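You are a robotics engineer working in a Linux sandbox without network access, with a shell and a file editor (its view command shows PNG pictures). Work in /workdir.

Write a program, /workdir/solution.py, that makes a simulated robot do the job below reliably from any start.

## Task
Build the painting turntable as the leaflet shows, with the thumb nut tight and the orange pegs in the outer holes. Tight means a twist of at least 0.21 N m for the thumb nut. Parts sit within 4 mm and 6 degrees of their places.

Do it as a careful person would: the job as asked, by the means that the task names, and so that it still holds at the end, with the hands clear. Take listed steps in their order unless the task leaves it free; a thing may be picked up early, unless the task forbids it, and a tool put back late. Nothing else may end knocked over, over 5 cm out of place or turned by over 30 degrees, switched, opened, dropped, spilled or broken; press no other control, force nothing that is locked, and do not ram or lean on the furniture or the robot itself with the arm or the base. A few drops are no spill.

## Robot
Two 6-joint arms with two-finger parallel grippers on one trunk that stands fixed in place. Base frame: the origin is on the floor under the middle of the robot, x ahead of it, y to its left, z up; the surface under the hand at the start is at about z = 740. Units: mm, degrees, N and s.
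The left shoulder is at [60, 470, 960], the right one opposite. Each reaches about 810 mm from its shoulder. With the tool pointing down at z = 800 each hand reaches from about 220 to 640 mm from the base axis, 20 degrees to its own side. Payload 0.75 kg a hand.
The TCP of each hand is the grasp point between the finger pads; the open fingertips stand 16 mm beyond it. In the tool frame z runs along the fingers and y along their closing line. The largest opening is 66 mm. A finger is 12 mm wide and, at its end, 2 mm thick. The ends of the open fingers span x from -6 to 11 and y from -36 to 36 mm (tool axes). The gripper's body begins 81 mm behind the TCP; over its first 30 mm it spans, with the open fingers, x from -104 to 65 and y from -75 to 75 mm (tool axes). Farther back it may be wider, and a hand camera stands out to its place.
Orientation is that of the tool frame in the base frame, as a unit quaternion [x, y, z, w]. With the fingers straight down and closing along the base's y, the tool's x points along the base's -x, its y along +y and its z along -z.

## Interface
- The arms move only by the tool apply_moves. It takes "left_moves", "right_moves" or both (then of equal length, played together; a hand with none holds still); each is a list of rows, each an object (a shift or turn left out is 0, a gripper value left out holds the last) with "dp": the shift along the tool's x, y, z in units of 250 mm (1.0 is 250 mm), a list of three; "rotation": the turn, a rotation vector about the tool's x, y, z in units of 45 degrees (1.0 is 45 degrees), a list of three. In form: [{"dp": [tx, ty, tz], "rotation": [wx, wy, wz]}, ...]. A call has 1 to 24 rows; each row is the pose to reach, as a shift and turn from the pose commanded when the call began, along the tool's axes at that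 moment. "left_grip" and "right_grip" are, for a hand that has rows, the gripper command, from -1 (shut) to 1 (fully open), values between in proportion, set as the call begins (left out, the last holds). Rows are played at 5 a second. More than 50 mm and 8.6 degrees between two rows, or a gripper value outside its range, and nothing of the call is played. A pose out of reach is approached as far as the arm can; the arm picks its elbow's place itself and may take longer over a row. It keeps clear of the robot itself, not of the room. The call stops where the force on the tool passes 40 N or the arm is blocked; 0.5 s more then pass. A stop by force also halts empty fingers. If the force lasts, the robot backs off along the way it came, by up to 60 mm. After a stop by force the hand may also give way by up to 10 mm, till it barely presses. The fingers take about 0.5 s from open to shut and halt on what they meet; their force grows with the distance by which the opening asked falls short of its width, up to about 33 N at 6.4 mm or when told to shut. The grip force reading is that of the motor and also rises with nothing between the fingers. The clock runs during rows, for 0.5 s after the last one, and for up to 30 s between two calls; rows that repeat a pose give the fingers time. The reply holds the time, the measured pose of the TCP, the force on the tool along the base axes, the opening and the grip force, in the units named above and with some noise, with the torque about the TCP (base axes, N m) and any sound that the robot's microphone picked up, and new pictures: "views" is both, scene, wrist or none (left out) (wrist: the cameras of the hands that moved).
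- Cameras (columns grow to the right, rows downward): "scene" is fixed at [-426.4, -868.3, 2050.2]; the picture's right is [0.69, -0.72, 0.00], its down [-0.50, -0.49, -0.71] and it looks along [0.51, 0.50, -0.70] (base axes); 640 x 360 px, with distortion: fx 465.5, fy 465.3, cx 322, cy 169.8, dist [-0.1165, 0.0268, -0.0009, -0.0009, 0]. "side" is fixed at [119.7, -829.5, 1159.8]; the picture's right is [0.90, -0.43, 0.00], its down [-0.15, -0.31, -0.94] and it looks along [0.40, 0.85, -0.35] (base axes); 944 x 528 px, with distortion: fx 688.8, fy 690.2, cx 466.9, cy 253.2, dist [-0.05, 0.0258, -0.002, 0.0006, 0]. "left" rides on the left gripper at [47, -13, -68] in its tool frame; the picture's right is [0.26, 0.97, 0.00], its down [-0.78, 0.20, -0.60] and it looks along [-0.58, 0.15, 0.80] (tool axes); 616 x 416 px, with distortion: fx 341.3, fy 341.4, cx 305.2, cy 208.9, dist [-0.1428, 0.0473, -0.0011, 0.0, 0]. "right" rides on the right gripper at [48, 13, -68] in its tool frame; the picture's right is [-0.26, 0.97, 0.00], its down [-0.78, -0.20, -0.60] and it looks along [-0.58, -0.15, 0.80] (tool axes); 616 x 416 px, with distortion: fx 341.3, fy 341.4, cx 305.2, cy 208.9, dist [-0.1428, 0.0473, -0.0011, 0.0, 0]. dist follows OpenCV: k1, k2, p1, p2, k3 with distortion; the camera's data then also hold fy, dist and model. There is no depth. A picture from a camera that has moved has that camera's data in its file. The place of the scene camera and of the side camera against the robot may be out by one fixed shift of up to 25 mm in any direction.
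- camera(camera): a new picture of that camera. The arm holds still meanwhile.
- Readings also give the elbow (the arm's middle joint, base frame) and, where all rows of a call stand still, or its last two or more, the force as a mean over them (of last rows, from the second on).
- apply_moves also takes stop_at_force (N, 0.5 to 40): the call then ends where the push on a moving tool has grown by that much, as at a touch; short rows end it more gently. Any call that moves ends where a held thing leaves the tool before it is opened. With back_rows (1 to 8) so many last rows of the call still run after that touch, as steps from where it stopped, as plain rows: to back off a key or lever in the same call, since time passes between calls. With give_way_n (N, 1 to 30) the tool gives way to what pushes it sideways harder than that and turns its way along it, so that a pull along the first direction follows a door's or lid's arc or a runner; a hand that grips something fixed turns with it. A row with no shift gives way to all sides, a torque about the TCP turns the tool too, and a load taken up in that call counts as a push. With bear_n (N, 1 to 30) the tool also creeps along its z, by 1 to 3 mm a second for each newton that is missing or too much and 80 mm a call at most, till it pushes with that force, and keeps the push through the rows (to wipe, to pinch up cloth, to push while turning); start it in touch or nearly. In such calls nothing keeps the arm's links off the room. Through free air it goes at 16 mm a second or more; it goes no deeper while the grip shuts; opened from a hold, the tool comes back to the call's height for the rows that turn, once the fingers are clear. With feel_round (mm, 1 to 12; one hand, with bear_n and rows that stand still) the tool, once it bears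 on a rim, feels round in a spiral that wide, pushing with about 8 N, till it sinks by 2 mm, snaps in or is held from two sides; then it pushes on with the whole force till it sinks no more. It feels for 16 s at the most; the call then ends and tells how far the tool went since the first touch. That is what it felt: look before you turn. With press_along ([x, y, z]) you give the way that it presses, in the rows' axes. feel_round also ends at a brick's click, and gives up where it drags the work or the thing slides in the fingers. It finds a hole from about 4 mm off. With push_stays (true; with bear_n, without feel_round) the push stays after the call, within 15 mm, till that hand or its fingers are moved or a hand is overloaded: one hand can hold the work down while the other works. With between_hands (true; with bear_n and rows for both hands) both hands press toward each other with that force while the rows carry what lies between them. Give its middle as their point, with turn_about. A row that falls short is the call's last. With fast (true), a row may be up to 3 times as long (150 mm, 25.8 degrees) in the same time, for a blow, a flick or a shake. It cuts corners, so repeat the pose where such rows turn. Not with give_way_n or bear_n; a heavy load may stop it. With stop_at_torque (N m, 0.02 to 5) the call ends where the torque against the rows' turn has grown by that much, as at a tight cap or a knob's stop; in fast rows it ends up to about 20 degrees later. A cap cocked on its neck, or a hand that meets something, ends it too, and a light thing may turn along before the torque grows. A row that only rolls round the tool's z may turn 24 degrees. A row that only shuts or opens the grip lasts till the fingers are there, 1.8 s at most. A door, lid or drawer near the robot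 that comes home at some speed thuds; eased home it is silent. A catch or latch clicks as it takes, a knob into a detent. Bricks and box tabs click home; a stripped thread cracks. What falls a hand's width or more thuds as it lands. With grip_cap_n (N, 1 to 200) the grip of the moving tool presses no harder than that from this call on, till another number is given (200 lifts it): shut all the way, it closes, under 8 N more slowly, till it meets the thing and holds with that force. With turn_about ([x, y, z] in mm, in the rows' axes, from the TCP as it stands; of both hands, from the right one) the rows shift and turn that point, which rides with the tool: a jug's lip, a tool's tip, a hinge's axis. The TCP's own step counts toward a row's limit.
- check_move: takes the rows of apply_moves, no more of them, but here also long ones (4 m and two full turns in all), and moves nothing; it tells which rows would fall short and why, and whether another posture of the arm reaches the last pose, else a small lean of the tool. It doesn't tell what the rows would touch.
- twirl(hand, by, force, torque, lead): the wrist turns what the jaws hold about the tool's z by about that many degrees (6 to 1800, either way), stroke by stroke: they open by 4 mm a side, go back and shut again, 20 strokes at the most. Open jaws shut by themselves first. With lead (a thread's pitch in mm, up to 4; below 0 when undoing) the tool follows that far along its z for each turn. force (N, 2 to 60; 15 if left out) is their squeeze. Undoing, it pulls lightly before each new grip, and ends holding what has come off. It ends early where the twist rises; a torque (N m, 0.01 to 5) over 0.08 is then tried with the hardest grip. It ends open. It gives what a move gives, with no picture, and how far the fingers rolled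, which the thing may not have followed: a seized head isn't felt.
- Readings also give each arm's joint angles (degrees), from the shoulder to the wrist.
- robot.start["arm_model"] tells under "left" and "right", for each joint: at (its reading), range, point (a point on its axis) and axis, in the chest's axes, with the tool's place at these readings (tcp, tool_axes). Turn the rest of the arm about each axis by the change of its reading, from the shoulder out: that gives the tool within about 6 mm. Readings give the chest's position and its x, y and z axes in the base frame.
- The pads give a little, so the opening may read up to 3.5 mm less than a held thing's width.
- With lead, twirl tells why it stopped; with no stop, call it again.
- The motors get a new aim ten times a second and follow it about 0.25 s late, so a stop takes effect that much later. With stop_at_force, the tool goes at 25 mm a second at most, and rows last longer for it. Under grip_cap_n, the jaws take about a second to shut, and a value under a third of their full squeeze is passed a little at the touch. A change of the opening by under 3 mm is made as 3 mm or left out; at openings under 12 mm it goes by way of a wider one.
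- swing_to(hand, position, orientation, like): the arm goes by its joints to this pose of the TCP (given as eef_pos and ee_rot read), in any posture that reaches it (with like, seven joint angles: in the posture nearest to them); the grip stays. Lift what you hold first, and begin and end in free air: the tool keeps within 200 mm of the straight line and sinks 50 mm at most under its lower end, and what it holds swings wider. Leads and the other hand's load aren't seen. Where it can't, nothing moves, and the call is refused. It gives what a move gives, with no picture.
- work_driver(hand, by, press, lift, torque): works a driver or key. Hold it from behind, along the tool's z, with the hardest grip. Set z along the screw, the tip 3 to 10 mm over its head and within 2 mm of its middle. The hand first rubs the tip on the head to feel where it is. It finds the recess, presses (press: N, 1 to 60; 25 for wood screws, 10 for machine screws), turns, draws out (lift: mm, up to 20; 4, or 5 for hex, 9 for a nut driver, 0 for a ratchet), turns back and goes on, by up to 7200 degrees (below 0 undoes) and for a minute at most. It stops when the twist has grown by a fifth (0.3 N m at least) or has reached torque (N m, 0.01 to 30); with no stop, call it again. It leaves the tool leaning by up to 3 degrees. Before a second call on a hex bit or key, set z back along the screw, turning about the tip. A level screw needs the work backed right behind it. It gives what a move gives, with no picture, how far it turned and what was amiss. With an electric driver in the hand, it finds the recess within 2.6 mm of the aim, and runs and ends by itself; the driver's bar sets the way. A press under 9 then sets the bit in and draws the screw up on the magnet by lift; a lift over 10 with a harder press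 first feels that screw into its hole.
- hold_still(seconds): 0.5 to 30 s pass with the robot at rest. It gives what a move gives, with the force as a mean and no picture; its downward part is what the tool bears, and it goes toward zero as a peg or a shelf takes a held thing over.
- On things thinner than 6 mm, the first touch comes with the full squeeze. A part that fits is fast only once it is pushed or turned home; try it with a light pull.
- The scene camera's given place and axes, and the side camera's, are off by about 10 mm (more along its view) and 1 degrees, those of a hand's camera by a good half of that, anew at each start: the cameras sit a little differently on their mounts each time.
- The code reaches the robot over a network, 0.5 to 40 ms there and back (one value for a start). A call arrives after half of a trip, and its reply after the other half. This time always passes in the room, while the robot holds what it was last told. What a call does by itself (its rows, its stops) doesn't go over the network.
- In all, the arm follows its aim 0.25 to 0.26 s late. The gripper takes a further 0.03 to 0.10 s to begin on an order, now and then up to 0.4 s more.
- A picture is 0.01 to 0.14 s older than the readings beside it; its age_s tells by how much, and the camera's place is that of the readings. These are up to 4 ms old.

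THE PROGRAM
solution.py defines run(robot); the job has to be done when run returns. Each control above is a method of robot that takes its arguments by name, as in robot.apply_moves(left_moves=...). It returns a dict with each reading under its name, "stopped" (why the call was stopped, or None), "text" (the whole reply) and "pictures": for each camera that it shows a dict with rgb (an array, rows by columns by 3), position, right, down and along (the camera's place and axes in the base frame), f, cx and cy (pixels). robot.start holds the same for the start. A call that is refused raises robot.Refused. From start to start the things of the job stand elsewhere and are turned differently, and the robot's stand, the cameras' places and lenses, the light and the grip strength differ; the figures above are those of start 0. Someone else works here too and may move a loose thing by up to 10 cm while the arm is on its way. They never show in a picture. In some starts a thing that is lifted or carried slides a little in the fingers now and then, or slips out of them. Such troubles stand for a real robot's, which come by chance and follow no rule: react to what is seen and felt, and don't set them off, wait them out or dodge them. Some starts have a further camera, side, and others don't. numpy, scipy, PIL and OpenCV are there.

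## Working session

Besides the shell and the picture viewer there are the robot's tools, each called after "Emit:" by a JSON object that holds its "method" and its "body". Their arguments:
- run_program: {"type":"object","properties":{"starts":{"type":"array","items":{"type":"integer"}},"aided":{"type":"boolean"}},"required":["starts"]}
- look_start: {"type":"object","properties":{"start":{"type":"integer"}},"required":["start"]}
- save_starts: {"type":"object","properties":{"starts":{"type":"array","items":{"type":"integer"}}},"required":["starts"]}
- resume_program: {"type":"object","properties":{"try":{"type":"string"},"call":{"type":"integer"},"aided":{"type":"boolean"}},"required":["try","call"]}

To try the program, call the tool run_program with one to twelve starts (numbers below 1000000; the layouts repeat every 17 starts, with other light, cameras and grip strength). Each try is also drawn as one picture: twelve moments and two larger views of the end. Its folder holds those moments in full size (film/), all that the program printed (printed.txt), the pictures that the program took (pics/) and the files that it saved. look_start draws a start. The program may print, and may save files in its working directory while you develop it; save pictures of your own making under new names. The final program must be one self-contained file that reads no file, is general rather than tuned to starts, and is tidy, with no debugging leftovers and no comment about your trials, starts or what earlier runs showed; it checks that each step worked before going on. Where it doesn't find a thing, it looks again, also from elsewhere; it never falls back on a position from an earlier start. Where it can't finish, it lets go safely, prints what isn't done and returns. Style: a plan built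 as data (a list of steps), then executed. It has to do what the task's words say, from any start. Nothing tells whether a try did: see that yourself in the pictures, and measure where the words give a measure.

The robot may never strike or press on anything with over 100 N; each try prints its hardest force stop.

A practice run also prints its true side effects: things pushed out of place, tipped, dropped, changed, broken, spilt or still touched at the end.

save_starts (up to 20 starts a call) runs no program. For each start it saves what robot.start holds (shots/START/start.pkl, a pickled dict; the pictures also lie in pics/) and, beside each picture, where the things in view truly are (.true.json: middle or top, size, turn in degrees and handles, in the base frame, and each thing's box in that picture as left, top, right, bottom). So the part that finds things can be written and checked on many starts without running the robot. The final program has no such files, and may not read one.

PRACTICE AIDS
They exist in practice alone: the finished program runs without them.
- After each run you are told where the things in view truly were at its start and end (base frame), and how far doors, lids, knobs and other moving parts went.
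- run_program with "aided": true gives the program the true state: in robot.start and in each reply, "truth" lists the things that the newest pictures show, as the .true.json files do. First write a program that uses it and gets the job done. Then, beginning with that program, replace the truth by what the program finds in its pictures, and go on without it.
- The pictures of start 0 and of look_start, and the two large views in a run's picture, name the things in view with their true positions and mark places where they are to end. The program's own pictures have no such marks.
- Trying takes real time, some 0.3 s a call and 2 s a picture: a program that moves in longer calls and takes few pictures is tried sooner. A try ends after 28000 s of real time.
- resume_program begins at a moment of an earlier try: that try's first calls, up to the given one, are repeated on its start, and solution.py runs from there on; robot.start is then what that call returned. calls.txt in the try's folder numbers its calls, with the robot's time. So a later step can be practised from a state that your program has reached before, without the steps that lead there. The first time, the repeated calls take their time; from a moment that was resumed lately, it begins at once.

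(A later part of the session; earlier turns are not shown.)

View /workdir/tmp/m.jpg

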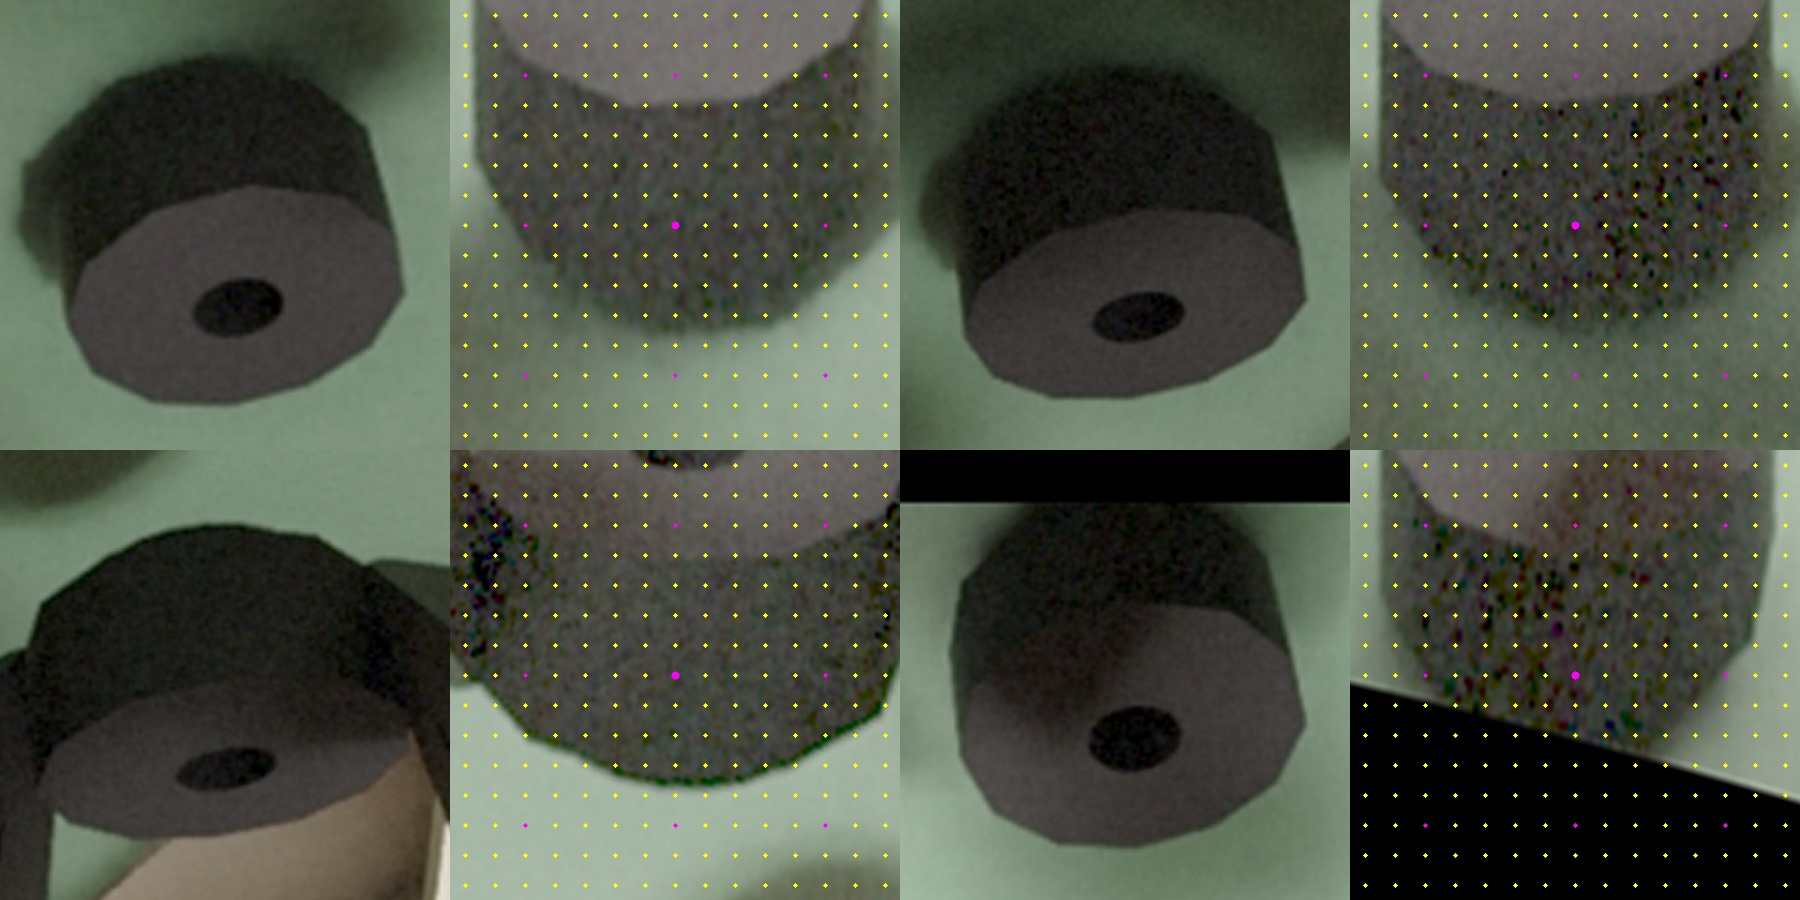

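```bash
cd /workdir; cat runs/031_start5/log.txt | tail -150; cat tmp/s2.py
```

```text
 389   travel right 0 3.00 17.00
 391 load (-0.5 -0.1 19.5 y-90.0 l179.7) [  63.1    56.81   35.65   -2.13   87.7  -126.91]
 392       . r z849.7 e [ 2.3 -2.1 -1.5] r [-0.5 -0.4 -0.5] dq [-0.08  0.16 -0.02 -0.58  0.12  0.48] tr [-0.   0.6 -0.1  0.1  0.1 -0.3] F [0. 0. 2.]  
 393       . r z849.7 e [ 0.8 -0.1 -0.2] r [-0.4 -0.  -0. ] dq [ 0.01  0.67 -1.26 -0.22  0.94  0.06] tr [-0.1 -0.1  1.1  0.3 -0.8 -0.3] F [1. 0. 2.]  
 394       . r z849.7 e [ 0.5 -0.1  0.3] r [-0.1 -0.1  0.4] dq [ 0.    0.02 -0.09 -0.14  0.06 -0.39] tr [-0.1  0.2  0.7  0.3 -0.5  0.1] F [0. 1. 1.]  
 395       . r z849.7 e [-0.1 -0.7 -2.1] r [ 0.   0.2 -0.2] dq [-0.1  -0.08  0.55  0.21 -0.4   0.06] tr [ 0.   0.3  0.1  0.1 -0.1 -0.2] F [1. 4. 8.]  
 396       . r z849.7 e [ 0.2  0.1 -2.2] r [ 0.2 -0.1 -0.2] dq [-0.   -0.15  0.71 -0.02 -0.76  0.19] tr [-0.   0.4 -0.2  0.2  0.5 -0.3] F [2. 3. 2.]  
 397       . r z840.7 e [-0.3  0.8  4.5] r [ 0.  -0.  -0.1] dq [ 0.06 -0.03 -0.81  0.02  0.8   0.12] tr [-0.1  0.3  1.   0.2 -0.8 -0.3] F [ 1.  3. 12.] hold 
 397 left [-0.34  0.81 10.51]
 398   roll  60 q7 -67.5 z [ 0.1  1.1 10.3] tr7 0.18 T 0.03 F [-4. -7.  6.] w 29.90 29.30 L [-0.1  0.3  0.2 -0.2  0.4 -0.1] 740.50
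 399   roll  60 q7 -7.4 z [ 0.9  1.4 10.1] tr7 0.07 T 0.01 F [-3. -7.  5.] w 29.90 28.80 L [-0.1  0.3  0.3 -0.3  0.4 -0. ] 742.60
 400   roll  60 q7 52.5 z [1.4 0.6 9.8] tr7 0.12 T 0.02 F [-0. -2.  7.] w 29.90 29.10 L [-0.1  0.3  0.3 -0.3  0.4 -0. ] 744.80
 402   roll -180 q7 -127.0 z [-1.4 -1.   0. ] tr7 -0.37 T -0.01 F [-4. -7.  1.] w 43.90 0.10 L [-0.1  0.3  0.4 -0.2  0.5 -0. ] 751.30
 403       . r z844.6 e [ 0.2 -0.5  0.5] r [ 0.   0.2 -0.1] dq [-0.12 -0.05 -0.    0.21  0.13 -0.07] tr [ 0.1  0.3  0.2 -0.  -0.1 -0.1] F [-0. -1.  2.] hold 
 404 nut 0 9.89 (0.0 0.4 8.5 y30.4 l0.0) 0.77
 406   roll  60 q7 -67.5 z [-1.2  0.7  6.8] tr7 0.18 T 0.08 F [-2. -4.  0.] w 29.90 28.80 L [-0.1  0.2  0.4 -0.5  0.4 -0. ] 758.50
 407   roll  60 q7 -7.4 z [-0.4  1.3  6.6] tr7 0.06 T 0.02 F [5. 8. 6.] w 29.90 29.20 L [-0.1  0.2  0.4 -0.5  0.3 -0.1] 760.60
 408   roll  60 q7 52.4 z [0.2 0.6 6.4] tr7 0.27 T 0.07 F [-2. -6.  0.] w 29.90 28.90 L [-0.1  0.2  0.4 -0.5  0.3 -0.2] 762.80
 410   roll -180 q7 -126.9 z [-2.3 -1.4  3.2] tr7 -0.43 T -0.03 F [-2. -4. -1.] w 43.90 0.00 L [-0.1  0.1  0.4 -0.4  0.2 -0.1] 769.10
 411       . r z844.0 e [0.2 0.3 1.8] r [-0.1 -0.   0.1] dq [ 0.02  0.14 -0.62 -0.04  0.53 -0.03] tr [-0.   0.2  0.8  0.2 -0.5 -0.2] F [1. 1. 1.] hold 
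 412 nut 1 9.26 (-0.9 -0.0 8.0 y2.2 l0.0) 0.80
 414   roll  60 q7 -67.7 z [0.  0.3 9.1] tr7 0.36 T 0.02 F [-2. -4.  5.] w 29.90 28.80 L [-0.1  0.2  0.4 -0.3  0.3 -0. ] 775.70
 415   roll  60 q7 -7.6 z [0.1 0.3 9. ] tr7 0.23 T 0.08 F [-3. -7.  3.] w 29.90 28.70 L [-0.1  0.1  0.4 -0.4  0.3 -0.1] 777.80
 416   roll  60 q7 52.9 z [0.  0.  8.8] tr7 -0.24 T 0.04 F [0. 2. 5.] w 29.90 29.10 L [-0.1  0.1  0.4 -0.3  0.3 -0.1] 780.00
 418   roll -180 q7 -126.9 z [-2.  -1.5  2.7] tr7 -0.46 T -0.03 F [1. 1. 1.] w 43.90 0.00 L [-0.1  0.1  0.4 -0.4  0.2 -0.1] 786.60
 419       . r z843.3 e [0.2 0.1 1.9] r [-0.  -0.2  0.3] dq [ 0.07 -0.12 -0.12 -0.24  0.17 -0.18] tr [-0.1  0.4  0.3  0.4 -0.2 -0. ] F [-0.  1.  1.] hold 
 420 nut 2 8.64 (-0.5 0.3 7.3 y1.9 l0.0) 0.77
 422   roll  60 q7 -67.6 z [-0.2  0.7  9. ] tr7 0.27 T 0.04 F [-1. -3.  5.] w 29.90 28.50 L [-0.1  0.1  0.4 -0.4  0.3 -0.1] 793.10
 423   roll  60 q7 -7.6 z [0.1 0.9 8.8] tr7 0.25 T 0.04 F [-0. -1.  5.] w 29.90 29.00 L [-0.1  0.1  0.4 -0.3  0.3 -0.1] 795.30
 424   roll  60 q7 52.3 z [0.7 0.5 8.6] tr7 0.35 T 0.03 F [-2. -6.  3.] w 29.90 28.90 L [-0.1  0.1  0.4 -0.4  0.2 -0.1] 797.40
 426   roll -180 q7 -126.9 z [-1.7 -1.1  2. ] tr7 -0.42 T 0.00 F [0. 0. 0.] w 43.90 0.10 L [-0.1  0.1  0.4 -0.4  0.2 -0.1] 804.00
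 427       . r z842.7 e [-0.1 -0.6  0.2] r [-0.2 -0.   0. ] dq [ 0.02  0.   -0.04 -0.11  0.19 -0.01] tr [-0.   0.3  0.2  0.3 -0.2 -0.2] F [1. 1. 1.] hold 
 428 nut 3 8.01 (-0.4 0.3 6.6 y2.4 l0.0) 0.80
 430   roll  20 q7 -107.5 z [-1.2  0.4  6.1] tr7 0.10 T 0.04 F [-2. -2.  4.] w 30.10 28.90 L [-0.1  0.1  0.4 -0.4  0.3 -0.1] 809.60
 431   roll  20 q7 -87.6 z [-1.3  0.5  6.2] tr7 0.24 T 0.04 F [-4. -7.  2.] w 30.10 29.00 L [-0.1  0.1  0.4 -0.4  0.3 -0.1] 810.80
 432   roll  20 q7 -67.8 z [-1.2  0.8  6.1] tr7 0.43 T 0.07 F [-4. -7. -0.] w 30.10 28.60 L [-0.1  0.2  0.4 -0.5  0.4  0.1] 811.90
 433   roll  20 q7 -47.8 z [-0.7  1.2  6. ] tr7 0.46 T 0.05 F [1. 1. 5.] w 30.10 28.80 L [-0.1  0.2  0.4 -0.6  0.4  0.1] 813.00
 434   roll  20 q7 -28.1 z [-0.4  1.2  6. ] tr7 0.73 T 0.03 F [1. 1. 2.] w 30.10 29.40 L [-0.1  0.2  0.4 -0.5  0.3 -0.1] 814.10
 435   roll  20 q7 -7.7 z [0.2 1.3 5.9] tr7 0.29 T 0.00 F [5. 6. 6.] w 30.10 28.60 L [-0.1  0.2  0.4 -0.5  0.3 -0.1] 815.20
 436   roll  20 q7 12.2 z [0.6 1.1 5.8] tr7 0.43 T 0.06 F [4. 6. 5.] w 30.10 28.80 L [-0.   0.1  0.4 -0.4  0.3 -0.1] 816.40
 437   roll  20 q7 32.5 z [1.  0.8 5.7] tr7 0.16 T 0.05 F [4. 6. 4.] w 30.10 29.30 L [-0.   0.1  0.4 -0.4  0.3 -0.1] 817.50
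 438   roll  20 q7 52.2 z [1.3 0.6 5.7] tr7 0.39 T 0.04 F [5. 9. 8.] w 30.10 29.10 L [-0.1  0.1  0.4 -0.4  0.3 -0.1] 818.60
 440   roll -180 q7 -126.5 z [-2.  -1.3  0.7] tr7 -0.84 T -0.02 F [ 0.  1. -0.] w 44.20 0.00 L [-0.1  0.1  0.4 -0.3  0.3 -0.1] 825.10
 441       . r z842.1 e [-0.  -0.2  0.3] r [-0.3 -0.1 -0.1] dq [ 0.09  0.2  -0.45 -0.26  0.44  0.19] tr [-0.1  0.1  0.6  0.5 -0.4 -0.4] F [-0. -2.  2.] hold 
 442 nut 4 7.39 (-0.7 -0.1 6.0 y2.7 l0.0) 0.76
 444   roll  20 q7 -107.8 z [-0.   0.3  7.2] tr7 0.39 T 0.04 F [-1. -4.  4.] w 30.10 29.10 L [-0.   0.2  0.4 -0.4  0.5  0. ] 830.50
 445   roll  20 q7 -87.4 z [-0.3  0.4  7.3] tr7 -0.01 T 0.05 F [-3. -8.  2.] w 30.10 29.30 L [-0.   0.2  0.4 -0.4  0.5  0. ] 831.70
 446   roll  20 q7 -67.4 z [-0.2  0.4  7.2] tr7 0.01 T 0.07 F [-2. -5.  3.] w 30.10 29.30 L [-0.1  0.1  0.4 -0.3  0.3 -0.1] 832.80
 447   roll  20 q7 -47.6 z [-0.3  0.5  7.1] tr7 0.22 T 0.06 F [-1. -2.  5.] w 30.10 28.90 L [-0.   0.1  0.4 -0.3  0.3 -0.1] 833.90
 448   roll  20 q7 -27.6 z [-0.2  0.4  7.1] tr7 0.27 T 0.04 F [-0. -2.  4.] w 30.10 28.60 L [-0.   0.1  0.4 -0.3  0.3 -0.1] 835.00
 449   roll  20 q7 -7.6 z [-0.2  0.4  7. ] tr7 0.27 T 0.05 F [-1. -2.  4.] w 30.10 28.80 L [-0.   0.1  0.4 -0.3  0.3 -0.1] 836.10
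 450   roll  20 q7 12.5 z [0.1 0.5 6.9] tr7 0.15 T 0.02 F [-1. -3.  3.] w 30.10 28.60 L [-0.1  0.2  0.4 -0.5  0.4  0.1] 837.30
 451   roll  20 q7 32.5 z [0.2 0.5 6.8] tr7 0.11 T 0.08 F [-2. -3.  3.] w 30.10 28.90 L [-0.1  0.2  0.4 -0.5  0.4  0.1] 838.40
 452   roll  20 q7 52.5 z [0.4 0.3 6.6] tr7 0.17 T 0.03 F [-1. -4.  3.] w 30.10 29.10 L [-0.1  0.2  0.4 -0.5  0.4  0.1] 839.50
 454   roll -180 q7 -126.7 z [-2.  -1.3 -0.1] tr7 -0.63 T -0.02 F [-1. -4.  0.] w 44.20 0.00 L [-0.1  0.2  0.4 -0.5  0.4  0.1] 846.00
 455       . r z841.5 e [-0.2 -0.1  0.8] r [-0.2 -0.   0.3] dq [ 0.05  0.13 -0.42 -0.1   0.44 -0.21] tr [-0.1  0.2  0.6  0.3 -0.4  0. ] F [1. 1. 2.] hold 
 456 nut 5 6.76 (-0.6 0.5 5.5 y33.3 l0.0) 0.75
 458   roll  20 q7 -107.7 z [-0.4  0.2  7.1] tr7 0.35 T 0.01 F [-0. -2.  3.] w 30.10 29.20 L [-0.1  0.1  0.4 -0.6  0.4  0.1] 851.50
 459   roll  20 q7 -87.9 z [-0.3  0.4  7. ] tr7 0.52 T 0.04 F [-0. -0.  5.] w 30.10 29.20 L [-0.1  0.1  0.4 -0.6  0.4  0.1] 852.60
 460   roll  20 q7 -67.8 z [-0.2  0.5  7. ] tr7 0.42 T 0.01 F [ 0. -2.  5.] w 30.10 29.10 L [-0.1  0.1  0.4 -0.4  0.3 -0.1] 853.70
 461   roll  20 q7 -47.8 z [-0.1  0.7  6.9] tr7 0.39 T 0.06 F [ 0. -2.  5.] w 30.10 28.80 L [-0.1  0.1  0.4 -0.4  0.3 -0.1] 854.80
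 462   roll  20 q7 -27.7 z [-0.   0.8  6.8] tr7 0.30 T 0.08 F [ 0. -1.  6.] w 30.10 28.90 L [-0.1  0.1  0.4 -0.4  0.2 -0.1] 856.00
 463   roll  20 q7 -7.3 z [0.4 1.1 6.6] tr7 -0.02 T 0.04 F [4. 7. 9.] w 30.10 29.40 L [-0.1  0.1  0.4 -0.4  0.2 -0.1] 857.10
 464   roll  20 q7 12.2 z [0.6 1.1 6.5] tr7 0.40 T 0.00 F [4. 6. 9.] w 30.10 29.60 L [-0.1  0.2  0.4 -0.7  0.5  0.1] 858.20
 465   roll  20 q7 32.4 z [0.9 0.8 6.5] tr7 0.25 T 0.07 F [-1. -3.  4.] w 30.10 29.40 L [-0.1  0.2  0.4 -0.7  0.5  0.1] 859.50
 466   roll  20 q7 52.3 z [1.1 0.7 6.4] tr7 0.34 T 0.03 F [5. 6. 9.] w 30.10 28.30 L [-0.1  0.2  0.4 -0.4  0.5  0. ] 860.60
 468   roll -180 q7 -127.1 z [-1.7 -1.3 -0.3] tr7 -0.31 T 0.01 F [-2. -3.  0.] w 44.20 0.10 L [-0.2  0.1  0.4 -0.6  0.4  0.1] 867.20
 469       . r z840.8 e [-0.8 -2.2 -2.8] r [-0.7  0.3 -0.1] dq [-0.01  0.29 -0.02 -0.06  0.45  0.08] tr [-0.  -0.   0.2  0.3 -0.5 -0.3] F [-4. -6.  1.] hold 
 470 nut 6 6.14 (-0.2 0.5 4.7 y3.6 l0.0) 0.74
 472   roll  20 q7 -107.6 z [-1.1  0.2  2.2] tr7 0.25 T 0.03 F [2. 5. 6.] w 30.40 29.30 L [-0.1  0.1  0.4 -0.5  0.4  0.1] 872.70
 473   roll  20 q7 -87.6 z [-1.1  0.5  2.1] tr7 0.20 T 0.06 F [-2. -4.  0.] w 30.10 28.60 L [-0.1  0.1  0.4 -0.5  0.4  0.1] 873.90
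 474   roll  20 q7 -67.6 z [-0.9  0.8  2. ] tr7 0.19 T 0.03 F [-3. -7.  1.] w 30.10 28.30 L [-0.1  0.1  0.4 -0.5  0.4  0.1] 875.00
 475   roll  20 q7 -47.8 z [-0.5  1.   2. ] tr7 0.39 T 0.08 F [-3. -7.  0.] w 30.10 28.40 L [-0.1  0.1  0.4 -0.5  0.4  0.1] 876.10
 476   roll  20 q7 -27.4 z [-0.2  1.1  1.9] tr7 0.08 T 0.08 F [-4. -7.  0.] w 30.10 28.30 L [-0.   0.1  0.4 -0.4  0.4  0. ] 877.20
 477   roll  20 q7 -7.5 z [0.  1.1 1.9] tr7 0.16 T 0.06 F [-1. -5.  1.] w 30.10 28.90 L [-0.1  0.1  0.4 -0.6  0.4  0. ] 878.30
 478   roll  20 q7 12.6 z [0.6 0.8 1.7] tr7 0.02 T 0.00 F [1. 2. 2.] w 30.10 28.40 L [-0.   0.1  0.4 -0.4  0.4  0. ] 879.50
 479   roll  20 q7 32.4 z [0.8 0.5 1.7] tr7 0.23 T 0.05 F [-3. -6. -1.] w 30.10 28.40 L [-0.   0.1  0.4 -0.4  0.4  0. ] 880.60
 480   roll  20 q7 52.6 z [0.9 0.1 1.6] tr7 0.04 T 0.06 F [2. 4. 3.] w 30.10 28.30 L [-0.1  0.1  0.4 -0.4  0.4  0. ] 881.70
 482   roll -180 q7 -127.0 z [-4.5  0.6 -1.2] tr7 -0.41 T 0.00 F [1. 4. 1.] w 44.20 0.00 L [-0.2  0.1  0.4 -0.6  0.3  0.3] 888.10
 483       . r z840.2 e [-0.1 -0.6 -3.5] r [-0.1  0.1  0.1] dq [-0.04  0.08  0.52  0.05 -0.49 -0.17] tr [ 0.   0.2 -0.3  0.1  0.5 -0. ] F [2. 3. 2.] hold 
 484 nut 7 5.51 (-0.3 0.3 4.2 y3.7 l0.0) 0.77
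 486   roll  20 q7 -107.7 z [-0.9 -0.1  1.7] tr7 0.35 T 0.04 F [-4. -7.  0.] w 30.10 28.90 L [-0.1  0.2  0.4 -0.4  0.4  0.1] 893.60
 487   roll  20 q7 -87.8 z [-0.8  0.3  1.5] tr7 0.45 T -0.01 F [2. 7. 6.] w 30.10 28.90 L [-0.1  0.2  0.4 -0.4  0.4  0.1] 894.70
 488   roll  20 q7 -67.9 z [-0.7  0.4  1.6] tr7 0.52 T 0.03 F [-3. -6.  0.] w 30.10 29.20 L [-0.   0.1  0.3 -0.2  0.3 -0.1] 895.90
 489   roll  20 q7 -47.6 z [-0.6  0.6  1.5] tr7 0.24 T 0.04 F [-1. -1.  1.] w 30.10 28.70 L [-0.   0.2  0.4 -0.5  0.4  0.1] 897.00
 490   roll  20 q7 -27.3 z [-0.3  0.8  1.4] tr7 -0.05 T 0.06 F [2. 6. 7.] w 30.10 29.20 L [-0.   0.2  0.4 -0.4  0.4  0.1] 898.20
 491   roll  20 q7 -7.5 z [0.  0.9 1.4] tr7 0.09 T 0.04 F [1. 1. 4.] w 30.10 29.30 L [-0.   0.2  0.4 -0.4  0.4  0.1] 899.30
 492   roll  20 q7 12.5 z [0.2 0.7 1.4] tr7 0.13 T 0.03 F [1. 0. 3.] w 30.10 29.20 L [ 0.   0.2  0.4 -0.4  0.4  0.1] 900.60
 493   roll  20 q7 32.6 z [0.4 0.6 1.2] tr7 0.07 T 0.04 F [-0. -1.  5.] w 30.10 29.10 L [-0.   0.2  0.4 -0.4  0.4  0.1] 901.80
 494   roll  20 q7 52.4 z [0.4 0.4 1.3] tr7 0.22 T 0.07 F [-2. -5. -1.] w 30.10 28.70 L [-0.   0.2  0.4 -0.4  0.4  0.1] 902.90
 496   roll -180 q7 -126.7 z [-10.3   3.1  -2.1] tr7 -0.63 T 0.00 F [-3. -5.  1.] w 43.90 0.10 L [-0.3  0.   0.4 -0.5  0.2  0.2] 909.50
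 497       . r z839.6 e [ 0.2 -0.4 -0.4] r [-0.2 -0.1  0.1] dq [ 0.04  0.05 -0.01 -0.2   0.06 -0.07] tr [-0.1  0.2  0.2  0.4 -0.1 -0.1] F [2. 2. 2.] hold 
 498 nut 8 4.89 (-0.2 0.1 3.5 y5.3 l0.0) 0.72
 500   roll  20 q7 -107.5 z [-0.1  0.3  3.9] tr7 0.15 T 0.04 F [-2. -5.  4.] w 30.10 28.90 L [-0.1  0.1  0.4 -0.3  0.3 -0. ] 915.00
 501   roll  20 q7 -87.8 z [-0.1  0.4  3.8] tr7 0.46 T 0.05 F [-2. -5.  3.] w 30.10 29.00 L [-0.2  0.   0.4 -0.3  0.2 -0.1] 916.10
 502   roll  20 q7 -67.6 z [-0.1  0.5  3.8] tr7 0.26 T 0.05 F [ 0. -2.  3.] w 30.10 29.00 L [-0.1  0.1  0.4 -0.3  0.2 -0.1] 917.20
 503   roll  20 q7 -47.8 z [0.  0.6 3.7] tr7 0.39 T 0.04 F [-0. -2.  4.] w 30.10 28.90 L [-0.1  0.1  0.4 -0.4  0.3 -0.1] 918.30
 504   roll  20 q7 -27.8 z [0.1 0.6 3.7] tr7 0.44 T 0.01 F [-2. -3.  3.] w 30.10 29.10 L [-0.1  0.1  0.4 -0.4  0.3 -0.1] 919.50
 505   roll  20 q7 -7.7 z [0.3 0.7 3.6] tr7 0.37 T 0.01 F [-1. -4.  4.] w 30.10 28.90 L [-0.1  0.1  0.4 -0.3  0.3 -0.1] 920.60
 506   roll  20 q7 12.5 z [0.4 0.6 3.6] tr7 0.16 T 0.05 F [ 1. -1.  4.] w 30.10 28.50 L [-0.1  0.1  0.4 -0.4  0.3 -0. ] 921.70
 507   roll  20 q7 32.3 z [0.8 0.6 3.4] tr7 0.29 T 0.07 F [-2. -5.  3.] w 30.10 29.00 L [-0.1  0.1  0.5 -0.6  0.4  0.1] 922.80
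 508   roll  20 q7 52.4 z [0.8 0.3 3.6] tr7 0.20 T 0.06 F [-3. -6.  4.] w 30.10 28.90 L [-0.1  0.1  0.4 -0.6  0.4  0.1] 923.90
 510   roll -180 q7 -126.7 z [-9.1  2.6 -1.9] tr7 -0.69 T -0.01 F [-3. -6.  0.] w 44.20 0.00 L [-0.1  0.1  0.4 -0.4  0.4  0.2] 930.50
 511       . r z839.0 e [-0.  -0.5 -0.6] r [-0.1  0.2  0.2] dq [-0.08  0.09 -0.05  0.15  0.13 -0.35] tr [ 0.1  0.2  0.2  0.  -0.1  0.2] F [1. 1. 1.] hold 
 512 nut 9 4.26 (-0.2 0.4 3.2 y5.7 l0.0) 0.76
 514   roll  20 q7 -107.7 z [-0.   0.5  2.8] tr7 0.33 T 0.05 F [-0. -3.  4.] w 30.10 28.90 L [-0.2  0.1  0.5 -0.6  0.3  0.3] 936.00
 515   roll  20 q7 -87.9 z [-0.1  0.5  2.8] tr7 0.52 T 0.04 F [-1. -2.  4.] w 30.10 29.20 L [-0.1  0.1  0.4 -0.3  0.3 -0. ] 937.10
 516   roll  20 q7 -67.8 z [0.  0.6 2.7] tr7 0.48 T 0.02 F [-2. -5.  4.] w 30.10 29.30 L [-0.1  0.1  0.4 -0.3  0.3 -0. ] 938.20
 517   roll  20 q7 -47.6 z [0.1 0.7 2.7] tr7 0.27 T 0.04 F [ 1. -0.  5.] w 30.10 29.00 L [-0.1  0.1  0.5 -0.6  0.4  0.1] 939.30
 518   roll  20 q7 -27.5 z [0.3 0.7 2.6] tr7 0.13 T 0.07 F [-2. -5.  3.] w 30.10 29.10 L [-0.1  0.1  0.4 -0.4  0.4 -0. ] 940.40
 519   roll  20 q7 -7.8 z [0.4 0.8 2.6] tr7 0.41 T 0.05 F [-1. -1.  4.] w 30.10 29.20 L [-0.1  0.1  0.4 -0.4  0.4 -0. ] 941.50
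 520   roll  20 q7 12.3 z [0.8 0.9 2.4] tr7 0.34 T 0.04 F [-1. -3.  4.] w 30.10 29.80 L [-0.1  0.1  0.4 -0.4  0.3 -0. ] 942.70
 521   roll  20 q7 32.4 z [0.9 0.7 2.1] tr7 0.26 T 0.05 F [-1. -4.  4.] w 30.10 29.00 L [-0.1  0.1  0.4 -0.4  0.3 -0. ] 943.80
 522   roll  20 q7 52.4 z [0.9 0.6 2.1] tr7 0.19 T 0.05 F [-2. -4.  4.] w 30.10 29.10 L [-0.1  0.1  0.4 -0.4  0.3 -0. ] 944.90
 524   roll -180 q7 -126.6 z [-9.3  3.  -2. ] tr7 -0.72 T -0.04 F [-1.  0.  4.] w 44.20 0.10 L [-0.1  0.1  0.4 -0.4  0.4  0.2] 951.50
 525       . r z838.3 e [ 0.5 -0.1 -0.6] r [-0.2 -0.3  0. ] dq [ 0.06  0.14 -0.14 -0.3   0.03  0.08] tr [-0.1  0.2  0.3  0.5 -0.  -0.3] F [0. 0. 2.] hold 
 526 nut 10 3.64 (-0.0 0.3 2.5 y6.7 l0.0) 0.72
 528   roll  20 q7 -107.9 z [-0.   0.1  2.2] tr7 0.50 T 0.03 F [-1. -2.  4.] w 30.60 29.00 L [-0.2  0.1  0.4 -0.5  0.3  0. ] 957.00
 529   roll  20 q7 -87.6 z [-0.   0.2  2.1] tr7 0.19 T 0.03 F [-2. -5.  4.] w 30.60 29.40 L [-0.2  0.1  0.4 -0.4  0.4 -0.1] 958.20
 530   roll  20 q7 -67.5 z [-0.   0.4  2.1] tr7 0.17 T 0.01 F [-3. -5.  2.] w 30.60 28.70 L [-0.2  0.2  0.5 -0.5  0.4 -0.1] 959.30
 531   roll  20 q7 -47.6 z [0.1 0.5 2. ] tr7 0.23 T 0.05 F [-3. -5.  2.] w 30.40 29.00 L [-0.1  0.2  0.4 -0.5  0.4 -0.1] 960.40
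 532   roll  20 q7 -27.8 z [0.3 0.6 1.9] tr7 0.40 T 0.07 F [-2. -5.  3.] w 30.40 28.80 L [-0.1  0.2  0.4 -0.5  0.4 -0.1] 961.50
 533   roll  20 q7 -7.6 z [0.4 0.6 1.8] tr7 0.22 T 0.06 F [-2. -2.  4.] w 30.40 29.30 L [-0.1  0.2  0.4 -0.5  0.4 -0.1] 962.70
 534   roll  20 q7 12.3 z [0.6 0.6 1.6] tr7 0.36 T 0.05 F [-2. -4.  4.] w 30.40 29.40 L [-0.1  0.1  0.4 -0.2  0.3 -0.3] 963.80
 535   roll  20 q7 32.5 z [0.7 0.4 1.5] tr7 0.17 T 0.04 F [-0. -2.  4.] w 30.40 28.50 L [-0.1  0.1  0.4 -0.4  0.4 -0.1] 964.90
 536   roll  20 q7 52.3 z [0.6 0.1 1.5] tr7 0.37 T 0.10 F [-1. -3.  4.] w 30.40 28.80 L [-0.1  0.2  0.4 -0.4  0.4 -0.1] 966.00
 538   roll -180 q7 -126.7 z [-1.8 -0.  -2.5] tr7 -0.70 T -0.01 F [4. 6. 7.] w 43.90 0.00 L [-0.2  0.2  0.5 -0.8  0.4  0.3] 972.60
 539       . r z837.7 e [-0.1 -0.4 -4. ] r [-0.2 -0.   0.2] dq [ 0.03  0.26  0.26 -0.11 -0.37 -0.19] tr [-0.   0.  -0.1  0.3  0.4 -0. ] F [2. 3. 2.] hold 
 540 nut 11 3.01 (-0.3 0.3 1.9 y7.1 l0.0) 0.69
 542   roll  20 q7 -108.4 z [-0.8  0.2 -1.9] tr7 1.06 T 0.21 F [-3. -6. -0.] w 30.60 28.80 L [-0.2  0.1  0.4 -0.6  0.2  0.1] 978.00
 543   roll   2 q7 -106.3 z [-0.9  0.3 -1.9] tr7 0.94 T 0.18 F [1. 2. 3.] w 30.60 29.10 L [-0.1  0.2  0.4 -0.5  0.3  0. ] 978.80
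 544   roll   2 q7 -104.7 z [-0.9  0.3 -1.9] tr7 1.32 T 0.22 F [-2. -5.  1.] w 30.60 28.50 L [-0.1  0.2  0.4 -0.6  0.4  0. ] 979.50
 545   roll   2 q7 -102.9 z [-0.8  0.3 -1.9] tr7 1.49 T 0.25 F [-2. -6.  1.] w 30.60 28.90 L [-0.1  0.2  0.4 -0.6  0.4  0. ] 980.20
 546   roll   2 q7 -100.6 z [-0.8  0.3 -1.9] tr7 1.28 T 0.23 F [-2. -7.  1.] w 30.60 29.10 L [-0.1  0.2  0.4 -0.6  0.4  0. ] 980.90
 547   roll   2 q7 -98.8 z [-0.8  0.5 -1.9] tr7 1.44 T 0.27 F [-2. -6.  0.] w 30.60 28.90 L [-0.1  0.2  0.4 -0.6  0.4  0. ] 981.60
 548   roll   2 q7 -96.9 z [-0.9  0.4 -1.9] tr7 1.56 T 0.29 F [-2. -6.  0.] w 30.60 28.60 L [-0.1  0.2  0.4 -0.6  0.4  0. ] 982.30
 549   roll   2 q7 -95.2 z [-1.   0.5 -1.9] tr7 1.86 T 0.25 F [-4. -6.  1.] w 30.60 29.50 L [-0.2  0.2  0.5 -0.7  0.4 -0. ] 983.10
 550   roll   2 q7 -93.2 z [-0.9  0.5 -1.9] tr7 1.83 T 0.30 F [-2. -6.  0.] w 30.60 28.70 L [-0.2  0.2  0.5 -0.8  0.3 -0. ] 983.80
 551   roll   2 q7 -91.5 z [-1.   0.6 -1.9] tr7 2.18 T 0.31 F [-2. -6.  0.] w 30.60 29.20 L [-0.2  0.2  0.5 -0.8  0.3 -0. ] 984.50
 552   roll   2 q7 -89.1 z [-1.   0.6 -1.9] tr7 1.71 T 0.28 F [-4. -7. -0.] w 30.60 28.80 L [-0.1  0.2  0.4 -0.5  0.4 -0.1] 985.20
 553   roll   2 q7 -87.5 z [-1.   0.6 -1.9] tr7 2.18 T 0.32 F [-2. -7.  0.] w 30.60 29.30 L [-0.1  0.2  0.5 -0.6  0.5 -0.1] 985.90
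 554   roll   2 q7 -85.6 z [-1.   0.6 -1.9] tr7 2.26 T 0.33 F [-2. -6. -0.] w 30.60 29.30 L [-0.1  0.2  0.5 -0.6  0.5 -0.1] 986.60
 555   roll   2 q7 -83.6 z [-1.   0.7 -1.9] tr7 2.26 T 0.27 F [-3. -6.  0.] w 30.60 29.00 L [-0.1  0.2  0.4 -0.5  0.3 -0.3] 987.50
 556   roll   2 q7 -81.7 z [-1.1  0.8 -1.9] tr7 2.29 T 0.36 F [-3. -6. -0.] w 30.60 28.90 L [-0.1  0.2  0.4 -0.5  0.3 -0.3] 988.20
arm=b.arms['right']; left=b.arms['left']; hub=b.bench.fitted(HUB)[0]; a1,a2=b.bench.fitted(CROSS_ARM)
place=hub.pose@shift(z=38)
tools=[place@s@inv(arm.load.pose) for s in turns(360,30)]
tool=min(tools,key=lambda t:abs(arm.joints_for(t,50)[5]+125))
b.travel(arm,lifted(tool,30))
foot=at(arm.load.pose); note('load',arm.load.pose,arm.joints)
arm.settle(lifted(tool,15),.5,foot)
arm.peck(lifted(tool,6),3)
note('left',arm.miss(tool,foot))
def roll(a,dz=0,**k):
    cmd=arm.command+np.r_[0,0,0,0,0,a]+arm.needed(lifted(tool,dz))-arm.needed(tool)
    try: arm.play(arm.rows_to(arm.command,cmd,32),give_way_n=30,**k)
    except Trouble: note('stopped')
    r=arm.reply; left.read(r)
    note('  roll %3d'%a,'q7 %.1f'%arm.joints[5],'z',arm.miss(tool,foot).round(1),'tr7 %.2f'%(arm.command-arm.joints)[5],'T',r['right_ft_torque'][2],'F',arm.force.round(),'w',arm.width,r['right_gripper_force'],'L',(left.command-left.joints).round(1),r['time_s'])
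    return (arm.command-arm.joints)[5]
h=arm.miss(tool,foot)[2]; done=False
for k in range(20):
    z0=arm.miss(tool,foot)[2]
    step=60 if k<4 else 20
    for a in range(180//step):
        if roll(step,-step/360*1.25)>.9: done=True; break
    if done: break
    h=max(h-.625,0)
    arm.grip(44)
    roll(-180)
    arm.peck(lifted(tool,h))
    p=arm.look(); fit=examine(NUT,[place@shift(z=h)@s for s in turns(30,10)],[p],NO_SOLIDS,2,doubt=[.5,.5,3,.01,.01,5]); note('nut',k,h,inv(place)@fit.pose,fit.match)
    snap('nut',p,[(NUT,fit.pose)])
    arm.grip(0)
b.tool,b.foot,b.h=tool,foot,h
save(b,'state_9_%d.pkl'%CALLS[0])
for k in range(14): roll(2)
```

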